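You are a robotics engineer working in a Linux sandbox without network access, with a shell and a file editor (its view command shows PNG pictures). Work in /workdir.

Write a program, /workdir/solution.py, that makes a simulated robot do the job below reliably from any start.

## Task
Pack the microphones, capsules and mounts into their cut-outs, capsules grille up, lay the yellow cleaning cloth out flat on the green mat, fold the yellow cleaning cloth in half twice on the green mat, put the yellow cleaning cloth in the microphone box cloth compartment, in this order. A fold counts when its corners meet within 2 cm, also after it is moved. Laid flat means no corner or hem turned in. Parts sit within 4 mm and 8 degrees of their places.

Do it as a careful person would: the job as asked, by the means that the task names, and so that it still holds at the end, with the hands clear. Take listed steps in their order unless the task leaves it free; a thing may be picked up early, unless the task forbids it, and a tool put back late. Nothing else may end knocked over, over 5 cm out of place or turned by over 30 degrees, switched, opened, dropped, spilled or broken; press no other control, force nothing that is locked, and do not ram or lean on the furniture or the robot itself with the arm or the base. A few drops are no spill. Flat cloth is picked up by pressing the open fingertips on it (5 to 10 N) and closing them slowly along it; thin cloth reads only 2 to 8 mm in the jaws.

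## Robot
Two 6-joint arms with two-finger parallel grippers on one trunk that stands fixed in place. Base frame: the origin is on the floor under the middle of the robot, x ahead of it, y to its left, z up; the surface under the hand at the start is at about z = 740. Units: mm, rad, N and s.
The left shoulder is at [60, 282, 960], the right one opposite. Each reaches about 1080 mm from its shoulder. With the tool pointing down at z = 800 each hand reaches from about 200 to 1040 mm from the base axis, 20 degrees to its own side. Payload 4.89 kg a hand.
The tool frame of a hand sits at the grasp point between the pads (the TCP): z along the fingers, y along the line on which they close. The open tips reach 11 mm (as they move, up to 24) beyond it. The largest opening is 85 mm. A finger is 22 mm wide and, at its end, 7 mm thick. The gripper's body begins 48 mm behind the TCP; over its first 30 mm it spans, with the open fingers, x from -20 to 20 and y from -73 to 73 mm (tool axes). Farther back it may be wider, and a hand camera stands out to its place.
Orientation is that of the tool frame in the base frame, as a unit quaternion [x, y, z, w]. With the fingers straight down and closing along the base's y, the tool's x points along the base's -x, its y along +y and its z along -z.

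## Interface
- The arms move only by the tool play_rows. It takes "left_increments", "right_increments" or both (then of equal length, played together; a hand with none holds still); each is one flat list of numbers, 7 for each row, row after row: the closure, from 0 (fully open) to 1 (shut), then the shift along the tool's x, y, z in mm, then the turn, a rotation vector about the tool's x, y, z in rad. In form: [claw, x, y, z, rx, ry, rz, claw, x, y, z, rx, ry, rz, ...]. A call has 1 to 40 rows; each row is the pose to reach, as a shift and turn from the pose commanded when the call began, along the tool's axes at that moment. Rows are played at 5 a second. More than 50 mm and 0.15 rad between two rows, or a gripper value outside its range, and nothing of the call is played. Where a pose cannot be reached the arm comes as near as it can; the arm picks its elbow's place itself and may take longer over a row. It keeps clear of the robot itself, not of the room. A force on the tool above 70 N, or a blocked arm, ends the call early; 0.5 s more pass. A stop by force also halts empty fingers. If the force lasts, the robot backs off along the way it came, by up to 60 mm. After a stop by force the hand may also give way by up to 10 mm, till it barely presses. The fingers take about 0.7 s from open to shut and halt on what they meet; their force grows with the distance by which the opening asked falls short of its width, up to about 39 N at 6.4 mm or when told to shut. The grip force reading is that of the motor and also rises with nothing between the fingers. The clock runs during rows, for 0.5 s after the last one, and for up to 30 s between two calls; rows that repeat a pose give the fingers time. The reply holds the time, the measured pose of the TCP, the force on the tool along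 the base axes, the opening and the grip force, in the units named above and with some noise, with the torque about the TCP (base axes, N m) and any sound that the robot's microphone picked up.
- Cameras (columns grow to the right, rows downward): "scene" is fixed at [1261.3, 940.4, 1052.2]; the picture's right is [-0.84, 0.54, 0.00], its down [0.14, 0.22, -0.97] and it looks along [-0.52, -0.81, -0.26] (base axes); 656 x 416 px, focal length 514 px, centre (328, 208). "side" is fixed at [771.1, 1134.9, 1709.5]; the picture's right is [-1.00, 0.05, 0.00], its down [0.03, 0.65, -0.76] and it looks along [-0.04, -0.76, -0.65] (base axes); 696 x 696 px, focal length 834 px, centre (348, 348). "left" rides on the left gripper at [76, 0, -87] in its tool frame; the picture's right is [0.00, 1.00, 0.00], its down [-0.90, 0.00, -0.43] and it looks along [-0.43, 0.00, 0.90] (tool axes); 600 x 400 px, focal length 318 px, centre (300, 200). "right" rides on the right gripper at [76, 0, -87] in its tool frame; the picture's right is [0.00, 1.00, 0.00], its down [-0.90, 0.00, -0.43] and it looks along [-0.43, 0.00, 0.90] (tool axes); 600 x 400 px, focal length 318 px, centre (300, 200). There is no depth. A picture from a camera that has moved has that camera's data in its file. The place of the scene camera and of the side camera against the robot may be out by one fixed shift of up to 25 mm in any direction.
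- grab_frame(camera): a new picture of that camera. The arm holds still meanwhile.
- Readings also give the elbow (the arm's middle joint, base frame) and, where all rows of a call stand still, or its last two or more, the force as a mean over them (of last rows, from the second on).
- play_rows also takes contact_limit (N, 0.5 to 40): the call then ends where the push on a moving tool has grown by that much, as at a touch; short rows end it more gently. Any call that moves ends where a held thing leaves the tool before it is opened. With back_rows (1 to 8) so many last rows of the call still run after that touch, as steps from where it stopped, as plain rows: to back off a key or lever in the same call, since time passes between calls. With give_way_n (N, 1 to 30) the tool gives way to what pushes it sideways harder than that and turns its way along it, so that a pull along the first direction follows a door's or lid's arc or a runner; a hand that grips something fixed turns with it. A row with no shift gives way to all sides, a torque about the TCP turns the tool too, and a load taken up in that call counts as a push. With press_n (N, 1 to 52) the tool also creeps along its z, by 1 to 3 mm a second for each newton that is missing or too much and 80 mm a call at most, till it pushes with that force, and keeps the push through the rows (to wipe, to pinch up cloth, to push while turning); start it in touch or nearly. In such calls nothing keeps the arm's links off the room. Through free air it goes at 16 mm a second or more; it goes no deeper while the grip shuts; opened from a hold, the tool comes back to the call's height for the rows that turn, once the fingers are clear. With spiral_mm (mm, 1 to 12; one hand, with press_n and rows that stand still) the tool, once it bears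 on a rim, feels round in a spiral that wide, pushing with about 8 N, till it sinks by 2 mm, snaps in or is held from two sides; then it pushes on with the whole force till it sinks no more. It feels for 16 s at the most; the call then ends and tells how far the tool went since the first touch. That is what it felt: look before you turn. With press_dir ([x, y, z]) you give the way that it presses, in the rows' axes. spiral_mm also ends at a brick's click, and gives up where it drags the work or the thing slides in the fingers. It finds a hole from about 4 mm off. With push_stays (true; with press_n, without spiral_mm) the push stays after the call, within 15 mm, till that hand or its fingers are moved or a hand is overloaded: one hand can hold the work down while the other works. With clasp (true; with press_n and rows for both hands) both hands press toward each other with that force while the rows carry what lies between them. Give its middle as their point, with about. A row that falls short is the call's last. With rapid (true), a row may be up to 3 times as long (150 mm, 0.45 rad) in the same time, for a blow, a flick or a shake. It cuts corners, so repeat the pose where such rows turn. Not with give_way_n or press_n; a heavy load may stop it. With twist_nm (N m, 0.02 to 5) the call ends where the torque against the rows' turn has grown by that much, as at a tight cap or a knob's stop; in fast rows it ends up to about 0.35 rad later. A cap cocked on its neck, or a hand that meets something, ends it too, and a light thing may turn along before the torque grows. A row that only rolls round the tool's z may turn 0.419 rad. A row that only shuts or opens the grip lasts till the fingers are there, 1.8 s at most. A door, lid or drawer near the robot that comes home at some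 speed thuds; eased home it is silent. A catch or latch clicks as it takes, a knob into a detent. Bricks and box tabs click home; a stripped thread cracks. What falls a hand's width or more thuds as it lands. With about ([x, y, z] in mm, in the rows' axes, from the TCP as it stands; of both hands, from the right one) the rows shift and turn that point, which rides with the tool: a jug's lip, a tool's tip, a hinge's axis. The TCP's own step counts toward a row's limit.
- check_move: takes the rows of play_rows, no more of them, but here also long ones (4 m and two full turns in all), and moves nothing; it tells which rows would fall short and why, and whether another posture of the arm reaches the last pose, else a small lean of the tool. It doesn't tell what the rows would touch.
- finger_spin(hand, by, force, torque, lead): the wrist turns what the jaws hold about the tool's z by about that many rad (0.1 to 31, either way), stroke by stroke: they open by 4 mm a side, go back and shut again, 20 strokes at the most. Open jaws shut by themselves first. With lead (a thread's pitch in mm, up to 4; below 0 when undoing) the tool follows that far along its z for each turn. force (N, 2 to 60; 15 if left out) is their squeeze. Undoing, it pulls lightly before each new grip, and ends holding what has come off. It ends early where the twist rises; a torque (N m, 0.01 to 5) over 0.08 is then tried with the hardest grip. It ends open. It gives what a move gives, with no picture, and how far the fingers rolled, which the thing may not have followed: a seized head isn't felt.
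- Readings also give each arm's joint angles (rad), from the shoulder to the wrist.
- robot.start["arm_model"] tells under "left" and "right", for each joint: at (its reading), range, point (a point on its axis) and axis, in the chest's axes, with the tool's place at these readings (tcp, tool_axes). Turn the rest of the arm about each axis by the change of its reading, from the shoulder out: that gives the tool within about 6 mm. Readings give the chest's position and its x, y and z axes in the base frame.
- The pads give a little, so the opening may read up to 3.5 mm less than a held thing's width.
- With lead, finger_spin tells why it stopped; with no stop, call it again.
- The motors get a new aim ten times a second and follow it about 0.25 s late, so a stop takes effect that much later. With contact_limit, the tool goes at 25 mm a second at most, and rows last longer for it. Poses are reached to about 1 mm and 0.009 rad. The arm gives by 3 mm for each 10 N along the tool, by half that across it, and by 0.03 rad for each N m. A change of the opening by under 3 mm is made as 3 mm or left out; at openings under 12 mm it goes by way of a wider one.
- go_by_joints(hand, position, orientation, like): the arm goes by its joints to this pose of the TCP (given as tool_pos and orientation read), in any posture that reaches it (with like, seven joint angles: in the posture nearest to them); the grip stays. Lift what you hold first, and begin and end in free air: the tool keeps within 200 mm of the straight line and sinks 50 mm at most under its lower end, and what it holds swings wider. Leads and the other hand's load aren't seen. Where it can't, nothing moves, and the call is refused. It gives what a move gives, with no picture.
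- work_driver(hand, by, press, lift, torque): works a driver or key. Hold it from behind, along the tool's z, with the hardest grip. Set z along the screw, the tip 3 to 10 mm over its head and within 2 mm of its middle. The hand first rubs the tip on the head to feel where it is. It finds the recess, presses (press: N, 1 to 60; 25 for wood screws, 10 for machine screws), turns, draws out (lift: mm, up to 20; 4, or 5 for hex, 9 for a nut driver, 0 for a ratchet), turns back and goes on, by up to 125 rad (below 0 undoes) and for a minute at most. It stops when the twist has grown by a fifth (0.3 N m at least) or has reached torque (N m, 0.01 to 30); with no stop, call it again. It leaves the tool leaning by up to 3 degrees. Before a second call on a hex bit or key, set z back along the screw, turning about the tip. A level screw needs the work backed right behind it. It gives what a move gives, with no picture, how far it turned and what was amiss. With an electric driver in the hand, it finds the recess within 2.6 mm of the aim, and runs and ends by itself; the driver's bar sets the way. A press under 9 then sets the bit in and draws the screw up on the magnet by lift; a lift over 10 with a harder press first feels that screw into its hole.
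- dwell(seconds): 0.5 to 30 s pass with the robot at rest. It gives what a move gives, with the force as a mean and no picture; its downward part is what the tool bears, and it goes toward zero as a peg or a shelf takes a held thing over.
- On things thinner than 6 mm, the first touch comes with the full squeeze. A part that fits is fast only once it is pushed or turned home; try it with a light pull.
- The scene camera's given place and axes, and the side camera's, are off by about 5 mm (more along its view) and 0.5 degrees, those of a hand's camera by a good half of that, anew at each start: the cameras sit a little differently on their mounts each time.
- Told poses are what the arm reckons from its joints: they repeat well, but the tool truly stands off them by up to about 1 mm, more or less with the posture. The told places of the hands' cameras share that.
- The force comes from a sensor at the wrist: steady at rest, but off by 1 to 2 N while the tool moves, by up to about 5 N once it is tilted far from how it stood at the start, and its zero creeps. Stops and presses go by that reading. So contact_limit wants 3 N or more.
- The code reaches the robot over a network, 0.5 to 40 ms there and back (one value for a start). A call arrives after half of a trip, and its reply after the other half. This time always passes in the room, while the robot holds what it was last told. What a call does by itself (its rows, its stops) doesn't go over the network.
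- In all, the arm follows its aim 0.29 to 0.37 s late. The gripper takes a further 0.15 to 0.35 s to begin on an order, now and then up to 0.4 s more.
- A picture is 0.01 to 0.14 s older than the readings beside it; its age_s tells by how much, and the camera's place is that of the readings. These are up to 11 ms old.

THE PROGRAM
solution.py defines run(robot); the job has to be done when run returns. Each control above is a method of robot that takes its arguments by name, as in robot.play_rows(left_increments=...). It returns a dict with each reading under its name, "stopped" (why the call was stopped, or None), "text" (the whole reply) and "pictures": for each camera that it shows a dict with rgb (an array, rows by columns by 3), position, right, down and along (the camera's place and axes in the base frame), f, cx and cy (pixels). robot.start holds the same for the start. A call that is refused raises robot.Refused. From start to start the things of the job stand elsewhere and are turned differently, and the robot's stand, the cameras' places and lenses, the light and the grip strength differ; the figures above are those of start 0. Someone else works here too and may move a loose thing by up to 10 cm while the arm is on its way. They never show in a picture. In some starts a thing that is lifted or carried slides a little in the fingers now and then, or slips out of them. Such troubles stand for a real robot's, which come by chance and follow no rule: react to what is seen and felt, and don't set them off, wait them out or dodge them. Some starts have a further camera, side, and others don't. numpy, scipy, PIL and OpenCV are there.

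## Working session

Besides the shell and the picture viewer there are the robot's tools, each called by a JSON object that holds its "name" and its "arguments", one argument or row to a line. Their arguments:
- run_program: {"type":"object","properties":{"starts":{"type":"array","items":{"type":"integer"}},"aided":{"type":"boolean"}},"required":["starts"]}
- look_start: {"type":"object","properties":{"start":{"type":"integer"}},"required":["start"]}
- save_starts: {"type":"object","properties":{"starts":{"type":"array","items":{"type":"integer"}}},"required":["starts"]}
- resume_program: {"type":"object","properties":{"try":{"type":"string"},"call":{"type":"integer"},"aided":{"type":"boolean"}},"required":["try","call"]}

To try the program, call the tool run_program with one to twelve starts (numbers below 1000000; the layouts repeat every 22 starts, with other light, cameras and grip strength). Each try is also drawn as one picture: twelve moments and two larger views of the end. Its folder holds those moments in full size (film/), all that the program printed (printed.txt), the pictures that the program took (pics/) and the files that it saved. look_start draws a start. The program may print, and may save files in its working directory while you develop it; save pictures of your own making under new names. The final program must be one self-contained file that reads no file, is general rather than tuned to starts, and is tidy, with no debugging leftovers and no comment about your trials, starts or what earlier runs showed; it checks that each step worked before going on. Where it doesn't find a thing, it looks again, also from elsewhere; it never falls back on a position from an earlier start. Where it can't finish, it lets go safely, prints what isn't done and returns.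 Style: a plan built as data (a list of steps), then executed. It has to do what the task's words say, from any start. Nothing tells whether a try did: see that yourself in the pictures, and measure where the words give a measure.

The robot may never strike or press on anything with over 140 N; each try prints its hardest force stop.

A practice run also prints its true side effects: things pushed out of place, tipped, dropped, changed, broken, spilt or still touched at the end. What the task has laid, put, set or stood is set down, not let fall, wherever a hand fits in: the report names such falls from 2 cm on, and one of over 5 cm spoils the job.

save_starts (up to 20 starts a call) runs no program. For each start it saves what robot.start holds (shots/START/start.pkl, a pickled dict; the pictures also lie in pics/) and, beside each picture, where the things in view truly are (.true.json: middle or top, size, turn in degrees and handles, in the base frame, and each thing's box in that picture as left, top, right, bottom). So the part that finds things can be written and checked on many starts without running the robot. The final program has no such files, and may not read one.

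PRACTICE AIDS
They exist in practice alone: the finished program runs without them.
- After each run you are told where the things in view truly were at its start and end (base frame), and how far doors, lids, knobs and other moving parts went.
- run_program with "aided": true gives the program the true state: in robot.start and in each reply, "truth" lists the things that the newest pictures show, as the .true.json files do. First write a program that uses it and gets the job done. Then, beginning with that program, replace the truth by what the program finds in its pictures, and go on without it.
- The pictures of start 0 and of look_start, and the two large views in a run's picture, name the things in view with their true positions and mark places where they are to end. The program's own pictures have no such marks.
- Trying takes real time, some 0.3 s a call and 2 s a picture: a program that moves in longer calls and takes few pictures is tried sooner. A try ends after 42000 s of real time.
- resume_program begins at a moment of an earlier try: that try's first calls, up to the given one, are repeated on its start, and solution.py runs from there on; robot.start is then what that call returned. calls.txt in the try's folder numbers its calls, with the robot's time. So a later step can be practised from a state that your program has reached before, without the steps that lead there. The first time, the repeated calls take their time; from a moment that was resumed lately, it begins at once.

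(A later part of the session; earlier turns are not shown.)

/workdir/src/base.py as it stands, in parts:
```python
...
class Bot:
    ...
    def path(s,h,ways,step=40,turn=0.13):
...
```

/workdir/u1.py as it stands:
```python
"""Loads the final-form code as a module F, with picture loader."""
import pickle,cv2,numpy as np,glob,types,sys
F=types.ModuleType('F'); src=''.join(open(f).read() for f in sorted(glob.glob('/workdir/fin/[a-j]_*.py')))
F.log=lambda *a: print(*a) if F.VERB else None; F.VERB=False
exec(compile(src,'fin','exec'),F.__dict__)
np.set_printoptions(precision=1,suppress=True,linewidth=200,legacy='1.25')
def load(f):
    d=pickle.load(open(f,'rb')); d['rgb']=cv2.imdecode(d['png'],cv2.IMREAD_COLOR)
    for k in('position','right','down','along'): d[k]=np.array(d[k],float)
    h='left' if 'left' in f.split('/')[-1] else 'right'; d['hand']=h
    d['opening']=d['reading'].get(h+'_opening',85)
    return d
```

View /workdir/runs/049_start3316/film.png

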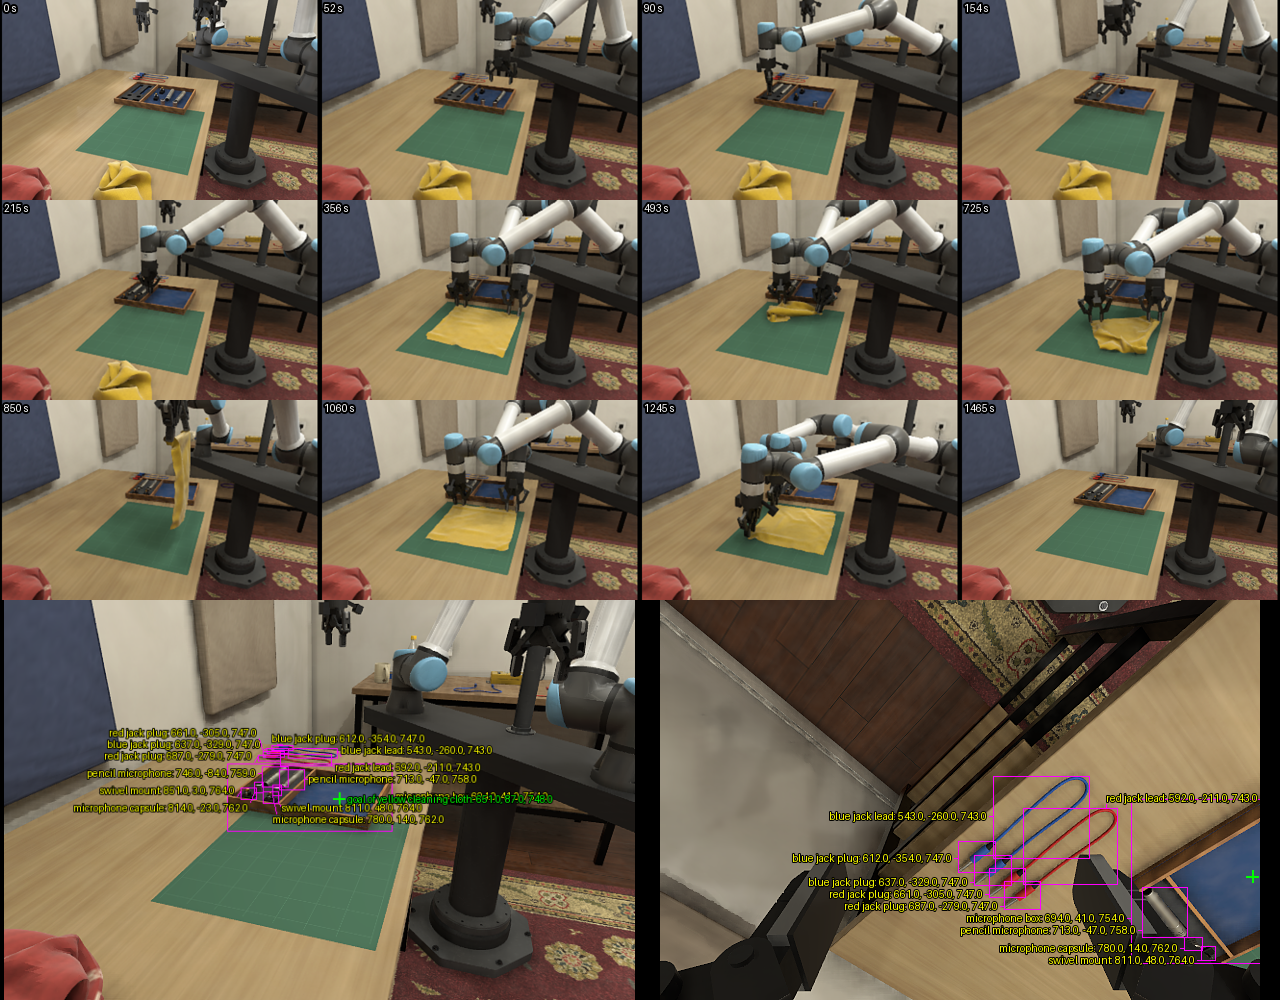

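```bash
cd /workdir && wc -l fin/*.py && cat fin/i_*.py
```

```text
   238 fin/a_motion.py
   190 fin/b_vision.py
   238 fin/c_kit.py
   150 fin/d_cloth.py
    68 fin/dev.py
   181 fin/e_scene.py
   353 fin/f_pack.py
   218 fin/g_hands.py
   204 fin/h_flatten.py
   267 fin/i_fold.py
    63 fin/j_plan.py
  2170 total


# ---------------------------------------------------------------- folding and stowing

RIDGE, TWO_LAYERS, FOUR_LAYERS = 1.2, 1.2, 2.15       # the least openings of fingers that hold these
HALF = 148.5                      # the width of the halved cloth, with its rounded crease
CREASE = -189.0                   # the mat's y at which the first crease is to lie
SCOOP = -0.85                     # the hands' tilt at the table's edge
STAND = 110.0                     # the plate that bears the arms reaches so far ahead of them

# A point of the fingertips' course. The hand's body is tipped by `tilt` toward `line`, the direction of the closing line.
Station = namedtuple("Station", "point line tilt opening", defaults=[0.0])


def length_of(corners):
    near_right, far_right, far_left, near_left = corners
    return np.linalg.norm(far_right + far_left - near_right - near_left) / 2


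def on_toe(toe, axes, opening):
    """The pose of a tilted hand in which the pad of its lower finger ends at this point."""
    return toe + axes[:, 1] * np.sign(axes[2, 1]) * opening / 2 + axes[:, 2] * shortening(opening), axes, opening


class Folder(ClothHands):
    """Folds the cloth and stows it.

    A pinch from above takes the top layer alone. So it serves for the first fold only;
    after that the cloth is slid a little over the table's edge and taken there by its faces.
    It is carried to the box by the side with its four corners, so that these stay together.
    """

    corners = None            # of the folded cloth as it was last seen, near right first

    def look(self, oblong):
        square = quadrangle(self.scene.see_cloth(*((360.0, 3.0, np.pi / 2) if oblong else (300.0, 5.0))), self.scene.mat)
        self.corners = np.array([corner.point for corner in square])
        return square

    def check_fold(self, length):
        """Looks whether the folded cloth has this length, and its width and full corners."""
        square = self.look(length > HALF)
        excess = np.array([corner.lengths[0] for corner in square]) - [length, HALF, length, HALF]
        log("MEASURED", excess, [round(corner.gap, 1) for corner in square])
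        if excess.max() > 9 or excess.min() < -12 or max(corner.gap for corner in square) > 12:
            raise Halt("the cloth's sides and corners do not meet as they should")

    def fold_once(self):
        """Pinches up the middle line, so that both halves hang down together, and draws them down on their side."""
        scene, way = self.scene, self.mat_axis(-1)
        corners = [corner.point for corner in quadrangle(scene.last_outline, scene.mat)]
        right, left = (corners[0] + corners[1]) / 2, (corners[2] + corners[3]) / 2
        middle = scene.on_mat(max(self.front() + 140, -20), CREASE + 15, 2 * LAYER + 0.7)
        along, length = unit(left - right), length_of(corners) / 2 - 20
        line = angle_of(along) + np.pi / 2
        twist, inward = wrap(angle_of(way) - line), {"left": -along, "right": along}
        allowance = -0.8 * LAYER * heading(line)          # the upper half has the longer way round the crease
        spots = {"left": left - along * 17 + allowance, "right": right + along * 17 + allowance}

        def courses(tips):
            ends = {hand: middle + turn(UP * twist) @ at(tip - (left + right) / 2 - 1.5 * inward[hand], 0) for hand, tip in tips.items()}
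            return {hand: descent(end, way, length, self.run_up(ends, way, length)) for hand, end in ends.items()}

        grips = self.plan({hand: [Hold(spot, line, 40.0)] for hand, spot in spots.items()}, twist, courses(spots))
        if grips is None:
            raise Halt("the hands can't reach the line of the fold")
        ways = courses({hand: grip.tip for hand, grip in grips.items()})
        tops = {hand: course[0] + UP * 15 for hand, course in ways.items()}
        if not (self.pinch(grips, 1, 0.0, RIDGE) and self.hoist(grips, tops, tops["left"][2] - TABLE, 28.0) and self.carry(grips, ways, 25.0)):
            raise Halt("the hands lost the cloth")
        self.sweep(grips, {hand: course[-1] for hand, course in ways.items()}, 36.0)
        scene.cloth = middle - 60 * way
        self.check_fold(2 * HALF)

    def poses_along(self, courses):
        """For each hand the poses at its stations, all with one lean, which is as small as its reach allows; or None."""
        options = {hand: [] for hand in courses}
        for (hand, course), side, lean in itertools.product(courses.items(), (1, -1), np.arange(-0.6, 0.71, 0.05)):
            arm = self.arms[hand]
            poses = [(point, tilted(tool_down(line + side * np.pi / 2, side * lean), heading(line), tilt), opening)
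                     for point, line, tilt, opening in course]
            rolls = np.array([arm.posture(*pose[:2])[1] for pose in poses])
            if all(arm.reaches(*pose[:2], 3.0) for pose in poses) and abs(np.diff(rolls)).max() < 2.0:
                if room_at_box(self.scene.box, np.concatenate([arm.body(*pose) for pose in poses])) > 0:
                    options[hand].append((lean ** 2 + 0.01 * abs(rolls).max(), poses))
        for choice in sorted(itertools.product(*options.values()), key=lambda choice: sum(cost for cost, _ in choice)):
            poses = {hand: option[1] for hand, option in zip(options, choice)}
            if self.rig.gap(poses) > 4:
                log("POSES", [round(cost ** 0.5, 2) for cost, _ in choice])
                return poses
        return None

    def slide(self, courses):
        """Presses the open fingertips on the cloth at the first of their stations, and slides it along the others."""
        rig = self.rig
        poses = self.poses_along({hand: [course[0]._replace(point=course[0].point + UP * 68)] + course for hand, course in courses.items()})
        if poses is None:
            raise Halt("the hands can't reach the folded cloth")
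        must(rig.move(**{hand: [self.raised(hand), over] + [self.low(hand, at(spot, TABLE + rise), axes, opening) for rise in (25, 12, 4, 4)]
                         for hand, (over, (spot, axes, opening), *_) in poses.items()}))
        rig.play({hand: [(self.arms[hand].tip + spot - own[1][0], axes, opening) for spot, axes, opening in own[1:2] * 7 + own[1:] + own[-1:] * 2]
                  for hand, own in poses.items()}, press_n=6)
        rig.move(step=15, **{hand: [(self.arms[hand].tip + UP * rise,) for rise in (10, 70)] for hand in poses})

    def slide_to_edge(self, length, overhang):
        """Slides the cloth of this length till it juts so far over the table's edge."""
        scene = self.scene
        goal = scene.on_mat(scene.edge - overhang + length, CREASE + HALF / 2)
        for attempt in range(5):
            near_right, far_right, far_left, near_left = self.corners
            if abs(np.linalg.norm(far_left - far_right) - HALF) > 14 or not -overhang < length_of(self.corners) - length < 10:
                break
            far, axis = (far_right + far_left) / 2, unit(far_right + far_left - near_right - near_left)
            twist = wrap(scene.mat[2] - angle_of(axis))
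            log("SLIDE", (within(scene.mat, far) - within(scene.mat, goal))[:2], round(np.degrees(twist), 1))
            if (abs(within(scene.mat, far) - within(scene.mat, goal))[:2] < [4 + attempt, 6 + attempt]).all() and abs(twist) < 0.05:
                return
            offsets = {hand: corner - far - axis * (length - overhang - 42) + np.cross(UP, axis) * inset + UP * 12
                       for hand, corner, inset in (("left", far_left, -20), ("right", far_right, 20))}
            count = 3 + int(np.linalg.norm(goal - far) / 14 + 8 * abs(twist))
            self.slide({hand: [Station(point, scene.mat[2], 0.0, 40.0) for point in np.linspace(far + offset, goal + turn(UP * twist) @ offset, count)]
                        for hand, offset in offsets.items()})
            scene.cloth = goal - self.mat_axis() * length / 2
            self.look(length > 1.5 * HALF)
        raise Halt("the cloth does not slide to the table's edge as it is")

    def turn_round(self):
        """Turns the folded cloth to the left on the mat, so that its four corners come to the near side."""
        scene, (near_right, far_right, far_left, near_left) = self.scene, self.corners
        start, goal = self.corners.mean(0), scene.on_mat(scene.edge + 115, CREASE + HALF / 2 + 15)
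        twist = wrap(scene.mat[2] + np.pi / 2 - angle_of(far_right + far_left - near_right - near_left))
        lines = angle_of(far_left - near_right) + np.linspace(0, twist, 24)
        self.slide({"left": [Station(middle + 10 * heading(line) + UP * 12, line, 0.0, FULL_OPEN)
                             for middle, line in zip(np.linspace(start, goal, 24), lines)]})
        scene.cloth = goal
        self.check_fold(HALF)

    def scoop(self, y):
        """The stations at which a hand comes down before the table's edge, reaches under the jutting cloth and holds it."""
        scene = self.scene
        return [Station(scene.on_mat(scene.edge + x, y, z), scene.mat[2], SCOOP, opening)
                for x, z, opening in ((-20, 85, 70.0), (-20, -15, 70.0), (22, -15, 70.0), (-6, 4, 0.0))]

    def take_at_edge(self, poses, least):
        """Raises the jutting cloth on the lower fingers and shuts the upper ones on it; lets go again unless both hold all its layers."""
        rig, ahead = self.rig, self.mat_axis()

        def ways(*steps):
            return {hand: [on_toe(own[3][0] + ahead * (x - 11 * abs(own[3][1][:, 0] @ ahead)) + UP * z, own[3][1], opening)
                           for x, z, opening in steps] for hand, own in poses.items()}

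        must(rig.move(**{hand: [self.raised(hand)] + way for hand, way in ways((-40, 60, 70.0), (-40, -40, 70.0)).items()}))
        rising = [(2, -32, 70.0), (-7, -20, 62.0), (-8, -8, 48.0)] + [(0, 0, opening) for opening in (36, 28, 20, 13, GATHERED)]
        if not (rig.move(step=12, hold=1, **ways((2, -40, 70.0))) or rig.move(step=8, **ways(*rising))):
            self.shut(HANDS)
            log("EDGE", [(rig.read(hand, "opening"), rig.read(hand, "grip_force")) for hand in HANDS])
            if all(self.holds(hand, least) for hand in HANDS):
                return True
        rig.move(step=12, **ways((0, 0, 36.0), (-4, -30, 70.0), (-40, -40, 70.0), (-40, 60, 70.0)))
        return False

    def bring(self, poses):
        if not self.follow(poses, 23.0):
            raise Halt("the hands lost the cloth")

    def release(self, way, opening):
        """Opens the upper fingers and draws the hands off the cloth's end, this way."""
        ways = {}
        for hand, arm in self.arms.items():
            tip = on_toe(arm.tip + UP, arm.axes, opening)[0]
            ways[hand] = [(tip, None, opening)] + [(tip + way * out + UP * rise,) for out, rise in ((20, 4), (30, 22), (30, 60))]
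        self.rig.move(step=10, **ways)

    def fold_again(self):
        """Takes the halved cloth by its near end and brings that over to its far end."""
        scene, corners = self.scene, self.corners
        if scene.on_mat(scene.edge - 120, CREASE)[0] < self.arms["left"].base[0] + STAND:
            raise Hopeless("the robot's stand leaves the hands no room at the table's edge")
        lengths = {"left": np.linalg.norm(corners[2] - corners[3]), "right": np.linalg.norm(corners[1] - corners[0])}
        for overhang in (25.0, 31.0, 28.0):
            self.slide_to_edge(length_of(corners), overhang)
            near_right, far_right, far_left, near_left = within(scene.mat, self.corners)
            sides = {"left": (near_left[1] - 12, far_left - [0, 11, 0]), "right": (near_right[1] + 12, far_right + [0, 13, 0])}
            poses = next(filter(None, (self.poses_along({hand: self.flip(*side, lengths[hand], tilt) for hand, side in sides.items()})
                                       for tilt in (0.5, 0.42, 0.35, 0.2))), None)
            if poses is None:
                raise Halt("the hands can't reach under the cloth")
            if self.take_at_edge(poses, TWO_LAYERS):
                self.bring({hand: own[4:7] for hand, own in poses.items()})
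                shift = self.drift()
                self.bring({hand: [(tip + share * shift, axes) for share, (tip, axes, _) in zip(
                    (0.5, 0.8, 1.0), own[7:9] + [self.low(hand, at(own[9][0], TABLE + 5.5), own[9][1])])] for hand, own in poses.items()})
                self.release(self.mat_axis(), 16.0)
                scene.cloth = self.corners[1:3].mean(0) - self.mat_axis() * HALF / 2
                return self.check_fold(HALF)
            self.look(True)
        raise Halt("the hands do not get both layers")

    def drift(self):
        """By how much the cloth has shifted as it was taken; seen at its far end, half way through the flip."""
        scene, most = self.scene, 16
        chart = cloth_chart(scene.picture("left"), np.r_[self.corners[2, :2], scene.mat[2]], 90.0, 3.0, 1.0)
        before = cv2.fillPoly(np.zeros_like(chart.seen, np.float32), [np.int32(chart.cell(scene.last_outline).round())], 1.0)
        now = np.float32(chart.shows("yellow")) - chart.shows("green")
        shift = most - np.array(cv2.minMaxLoc(cv2.matchTemplate(before, now[most:-most, most:-most], cv2.TM_CCORR))[3])
        log("DRIFT", shift)
        return turn(UP * scene.mat[2]) @ at(shift * (abs(shift) > (3, 4)) * (abs(shift) < most), 0)

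    def flip(self, y, far, length, tilt):
        """The stations that bring the near end of a side of this length, taken at this y, to its far end; the last is for letting go."""
        scene, start = self.scene, self.scene.edge - 5.5
        end = 2 * far[0] - length - start - 5
        hinge, radius = (start + end) / 2 + 6, (end - start) / 2 - 8
        arc = [(hinge - radius * np.cos(angle), radius * np.sin(angle), angle / np.pi, leaning)
               for angle, leaning in ((0.39, -0.6), (1.03, -0.3), (1.57, 0.0), (2.1, tilt / 2), (2.65, tilt))]
        return self.scoop(y) + [Station(scene.on_mat(x, y + share * (far[1] - y), z), scene.mat[2], leaning)
                                for x, z, share, leaning in arc + [(end, 14, 1.0, tilt), (end + 24, 36, 1.0, tilt)]]

    def stow(self):
        """Takes the folded cloth by the side with its corners, lets it hang and draws it into the compartment."""
        scene, length = self.scene, length_of(self.corners)
        for overhang in (27.5, 31.0, 25.0):
            self.slide_to_edge(length, overhang)
            scene.inspect()
            ways = [heading(scene.box[2] + quarter * np.pi / 2) for quarter in range(4)]
            costs = [abs(wrap(angle_of(way) - scene.mat[2] - np.pi - 0.7)) + more for way, more in zip(ways, (0.0, 0.9, 0.0, 0.6))]
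            plans = ((ways[index], self.poses_along(self.into_box(ways[index], tilt)))
                     for tilts in ((0.52, 0.42), (0.3, 0.62)) for index in np.argsort(costs) for tilt in tilts)
            way, poses = next((plan for plan in plans if plan[1]), (None, None))
            if poses is None:
                raise Halt("the hands can't bring the cloth to the box")
            log("STOW", round(np.degrees(wrap(angle_of(way) - scene.mat[2] - np.pi))), round(np.degrees(angle_of(way) - scene.box[2])) % 360, round(poses["left"][-1][1][2, 1], 2))
            if self.take_at_edge(poses, FOUR_LAYERS):
                scene.cloth = at(compartment_of(scene.box), TABLE)
                self.bring({hand: own[4:-1] for hand, own in poses.items()})
                self.release(way, 36.0)
                return self.check_stowed()
            self.look(False)
        raise Halt("the hands do not get all layers")

    def into_box(self, way, tilt):
        """For each hand the stations from the table's edge into the compartment, leading this way; the last is for letting go."""
        scene, ahead, corners = self.scene, self.scene.mat[2], within(self.scene.mat, self.corners)
        length, twist = corners[1:3, 0].mean() - scene.edge + 3, wrap(angle_of(way) - ahead - np.pi)
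        y, half = (corners[3, 1] + corners[0, 1]) / 2, (corners[3, 1] - corners[0, 1]) / 2 - 14
        end = placed(scene.box, [0, COMPARTMENT + 6, FLOOR + 14]) + way * (length - HALF / 2 - 4)
        above, *down = descent(end, way, length, 85)
        swing = np.linspace(scene.on_mat(scene.edge + 100, y, length + 25), above + UP * 25, 5)
        middle = [Station(scene.on_mat(scene.edge + 20, y, 50), ahead, -0.6)]
        middle += [Station(point, ahead + share * twist, -tilt) for point, share in zip(swing, np.linspace(0, 1, 5))]
        middle += [Station(point, ahead + twist, -tilt) for point in down]
        middle += [Station(end + way * 14 + UP * 14, ahead + twist, -tilt, 36.0)]
        return {hand: self.scoop(y + side * half) + [station._replace(point=station.point + side * half * heading(station.line + np.pi / 2))
                                                     for station in middle] for hand, side in zip(HANDS, (1, -1))}

    def check_stowed(self):
        """Looks whether the cloth lies within the compartment and is still as small as it was folded."""
        for attempt in range(3):
            picture = self.scene.inspect(attempt)
            compartment = compartment_of(self.scene.box)
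            outline, whole = yellow_area(picture, compartment, height=FLOOR + 6)
            if outline is not None and whole:
                size = cv2.minAreaRect(np.float32(outline[:, :2]))[1]
                log("STOWED", np.array(size), round(clearance(outline, compartment, COMPARTMENT_HALF).max(), 1), round(area_of(outline) / HALF ** 2, 2))
                if clearance(outline, compartment, COMPARTMENT_HALF).max() < 4 and HALF - 25 < min(size) and max(size) < HALF + 13:
                    return
        raise Halt("the cloth does not lie folded in its compartment")
```

```bash
cd /workdir && cat w1.py; ls runs/049_start3316/pics | grep png | tail -40 | tr '\n' ' '; tail -110 runs/049_start3316/calls.txt | cut -c1-150
```

```text
"""montage of raw pics: w1.py RUNDIR cols k..."""
from u1 import *
d=sys.argv[1]; cols=int(sys.argv[2]); ims=[]
for k in sys.argv[3:]:
    f=glob.glob(f'{d}/p{int(k):03d}_*.pkl')[0]; p=load(f); im=cv2.resize(p['rgb'][...,::-1],(600,400)).copy(); cv2.putText(im,k,(5,20),0,.7,(255,255,255),2); ims.append(im)
while len(ims)%cols: ims.append(0*ims[0])
cv2.imwrite('v/a.jpg',np.vstack([np.hstack(ims[i:i+cols]) for i in range(0,len(ims),cols)]),[1,88])
244_left.png 263_left.png 280_left.png 296_left.png 320_left.png 341_left.png 357_left.png 371_left.png 385_left.png 399_left.png 413_left.png 427_left.png 440_left.png 454_left.png 468_left.png 481_left.png 495_left.png 509_left.png 532_left.png 549_left.png 563_left.png 577_left.png 590_left.png 602_left.png 604_left.png 606_left.png 608_left.png 610_left.png 612_left.png 614_left.png 618_left.png 622_left.png 626_left.png 630_left.png 634_left.png 638_left.png 640_left.png 648_left.png 650_left.png 659_left.png 489 1234.2 s play_rows
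490 1238.8 s play_rows
491 1238.8 s grab_frame
492 1244.9 s play_rows
493 1248.3 s play_rows
494 1249.7 s play_rows
495 1250.8 s play_rows
496 1254.4 s play_rows
497 1257.3 s play_rows
498 1263.6 s play_rows
499 1264.8 s play_rows
500 1266.2 s play_rows
501 1269.2 s play_rows
502 1270.6 s play_rows
503 1274.8 s play_rows
504 1274.8 s grab_frame
505 1281.5 s play_rows
506 1284.9 s play_rows
507 1286.1 s play_rows
508 1287.3 s play_rows
509 1292.3 s play_rows
510 1294.8 s play_rows
511 1301.2 s play_rows
512 1302.4 s play_rows
513 1303.8 s play_rows
514 1307.0 s play_rows
515 1309.0 s play_rows
516 1313.9 s play_rows
517 1313.9 s grab_frame
518 1321.0 s play_rows
519 1324.4 s play_rows
520 1326.0 s play_rows
521 1327.2 s play_rows
522 1331.7 s play_rows
523 1334.9 s play_rows
524 1341.2 s play_rows
525 1342.6 s play_rows
526 1344.0 s play_rows
527 1347.6 s play_rows
528 1349.6 s play_rows
529 1354.2 s play_rows
530 1354.2 s grab_frame
531 1360.4 s play_rows
532 1363.2 s play_rows
533 1364.6 s play_rows
534 1365.8 s play_rows
535 1369.2 s play_rows
536 1372.8 s play_rows
537 1377.9 s play_rows
538 1379.3 s play_rows
539 1380.5 s play_rows
540 1384.9 s play_rows
541 1384.9 s grab_frame
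542 1387.6 s play_rows
543 1387.6 s grab_frame
544 1390.9 s play_rows
545 1390.9 s grab_frame
546 1393.3 s play_rows
547 1393.3 s grab_frame
548 1396.0 s play_rows
549 1396.0 s grab_frame
550 1400.1 s play_rows
551 1400.1 s grab_frame
552 1402.6 s play_rows
553 1402.6 s grab_frame
554 1405.1 s play_rows
555 1405.9 s play_rows
556 1407.9 s play_rows
557 1407.9 s grab_frame
558 1409.2 s play_rows
559 1410.0 s play_rows
560 1411.4 s play_rows
561 1411.4 s grab_frame
562 1412.7 s play_rows
563 1413.5 s play_rows
564 1414.9 s play_rows
565 1414.9 s grab_frame
566 1416.2 s play_rows
567 1417.0 s play_rows
568 1418.4 s play_rows
569 1418.4 s grab_frame
570 1419.6 s play_rows
571 1420.5 s play_rows
572 1421.9 s play_rows
573 1421.9 s grab_frame
574 1424.0 s play_rows
575 1424.8 s play_rows
576 1428.6 s play_rows
577 1428.6 s grab_frame
578 1431.0 s play_rows
579 1431.0 s grab_frame
580 1432.6 s play_rows
581 1434.7 s play_rows
582 1435.9 s play_rows
583 1439.9 s play_rows
584 1441.7 s play_rows
585 1442.9 s play_rows
586 1445.4 s play_rows
587 1445.4 s grab_frame
588 1447.8 s play_rows
589 1447.8 s grab_frame
590 1449.4 s play_rows
591 1451.5 s play_rows
592 1452.9 s play_rows
593 1455.8 s play_rows
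594 1458.0 s play_rows
595 1459.2 s play_rows
596 1461.6 s play_rows
597 1461.6 s grab_frame
598 1464.7 s play_rows
```

```bash
cd /workdir && cat > m1.py <<'E'
"""montage of a final run's pictures: m1.py RUNDIR cols first last [scale]"""
import sys,glob,cv2,numpy as np,os
d=sys.argv[1]; cols=int(sys.argv[2]); a,b=int(sys.argv[3]),int(sys.argv[4]); s=float(sys.argv[5]) if len(sys.argv)>5 else .6
ims=[]
for f in sorted(glob.glob(f'runs/{d}/pics/*.png')):
    k=int(os.path.basename(f).split('_')[0])
    if a<=k<=b:
        im=cv2.resize(cv2.imread(f),(int(600*s),int(400*s)),interpolation=cv2.INTER_AREA); cv2.putText(im,os.path.basename(f)[:-4],(5,16),0,.5,(255,255,255),2); ims.append(im)
while len(ims)%cols: ims.append(0*ims[0])
cv2.imwrite('v/a.jpg',np.vstack([np.hstack(ims[i:i+cols]) for i in range(0,len(ims),cols)]),[1,88])
E
python3 m1.py 049_start3316 5 170 606 0.55; ls runs/049_start3316/film; cat runs/049_start3316/pics/590_left.json
```

```text
00_0s.png
01_52s.png
02_90s.png
03_154s.png
04_215s.png
05_356s.png
06_493s.png
07_725s.png
08_850s.png
09_1060s.png
10_1245s.png
11_1465s.png
{"position": [732.6, 330.5, 1276.9], "right": [0.7085, 0.7054, 0.018], "down": [0.6541, -0.6661, 0.3586], "along": [0.265, -0.2423, -0.9333], "f": 317.5, "cx": 300.0, "cy": 200.0, "age_s": 0.028}
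```

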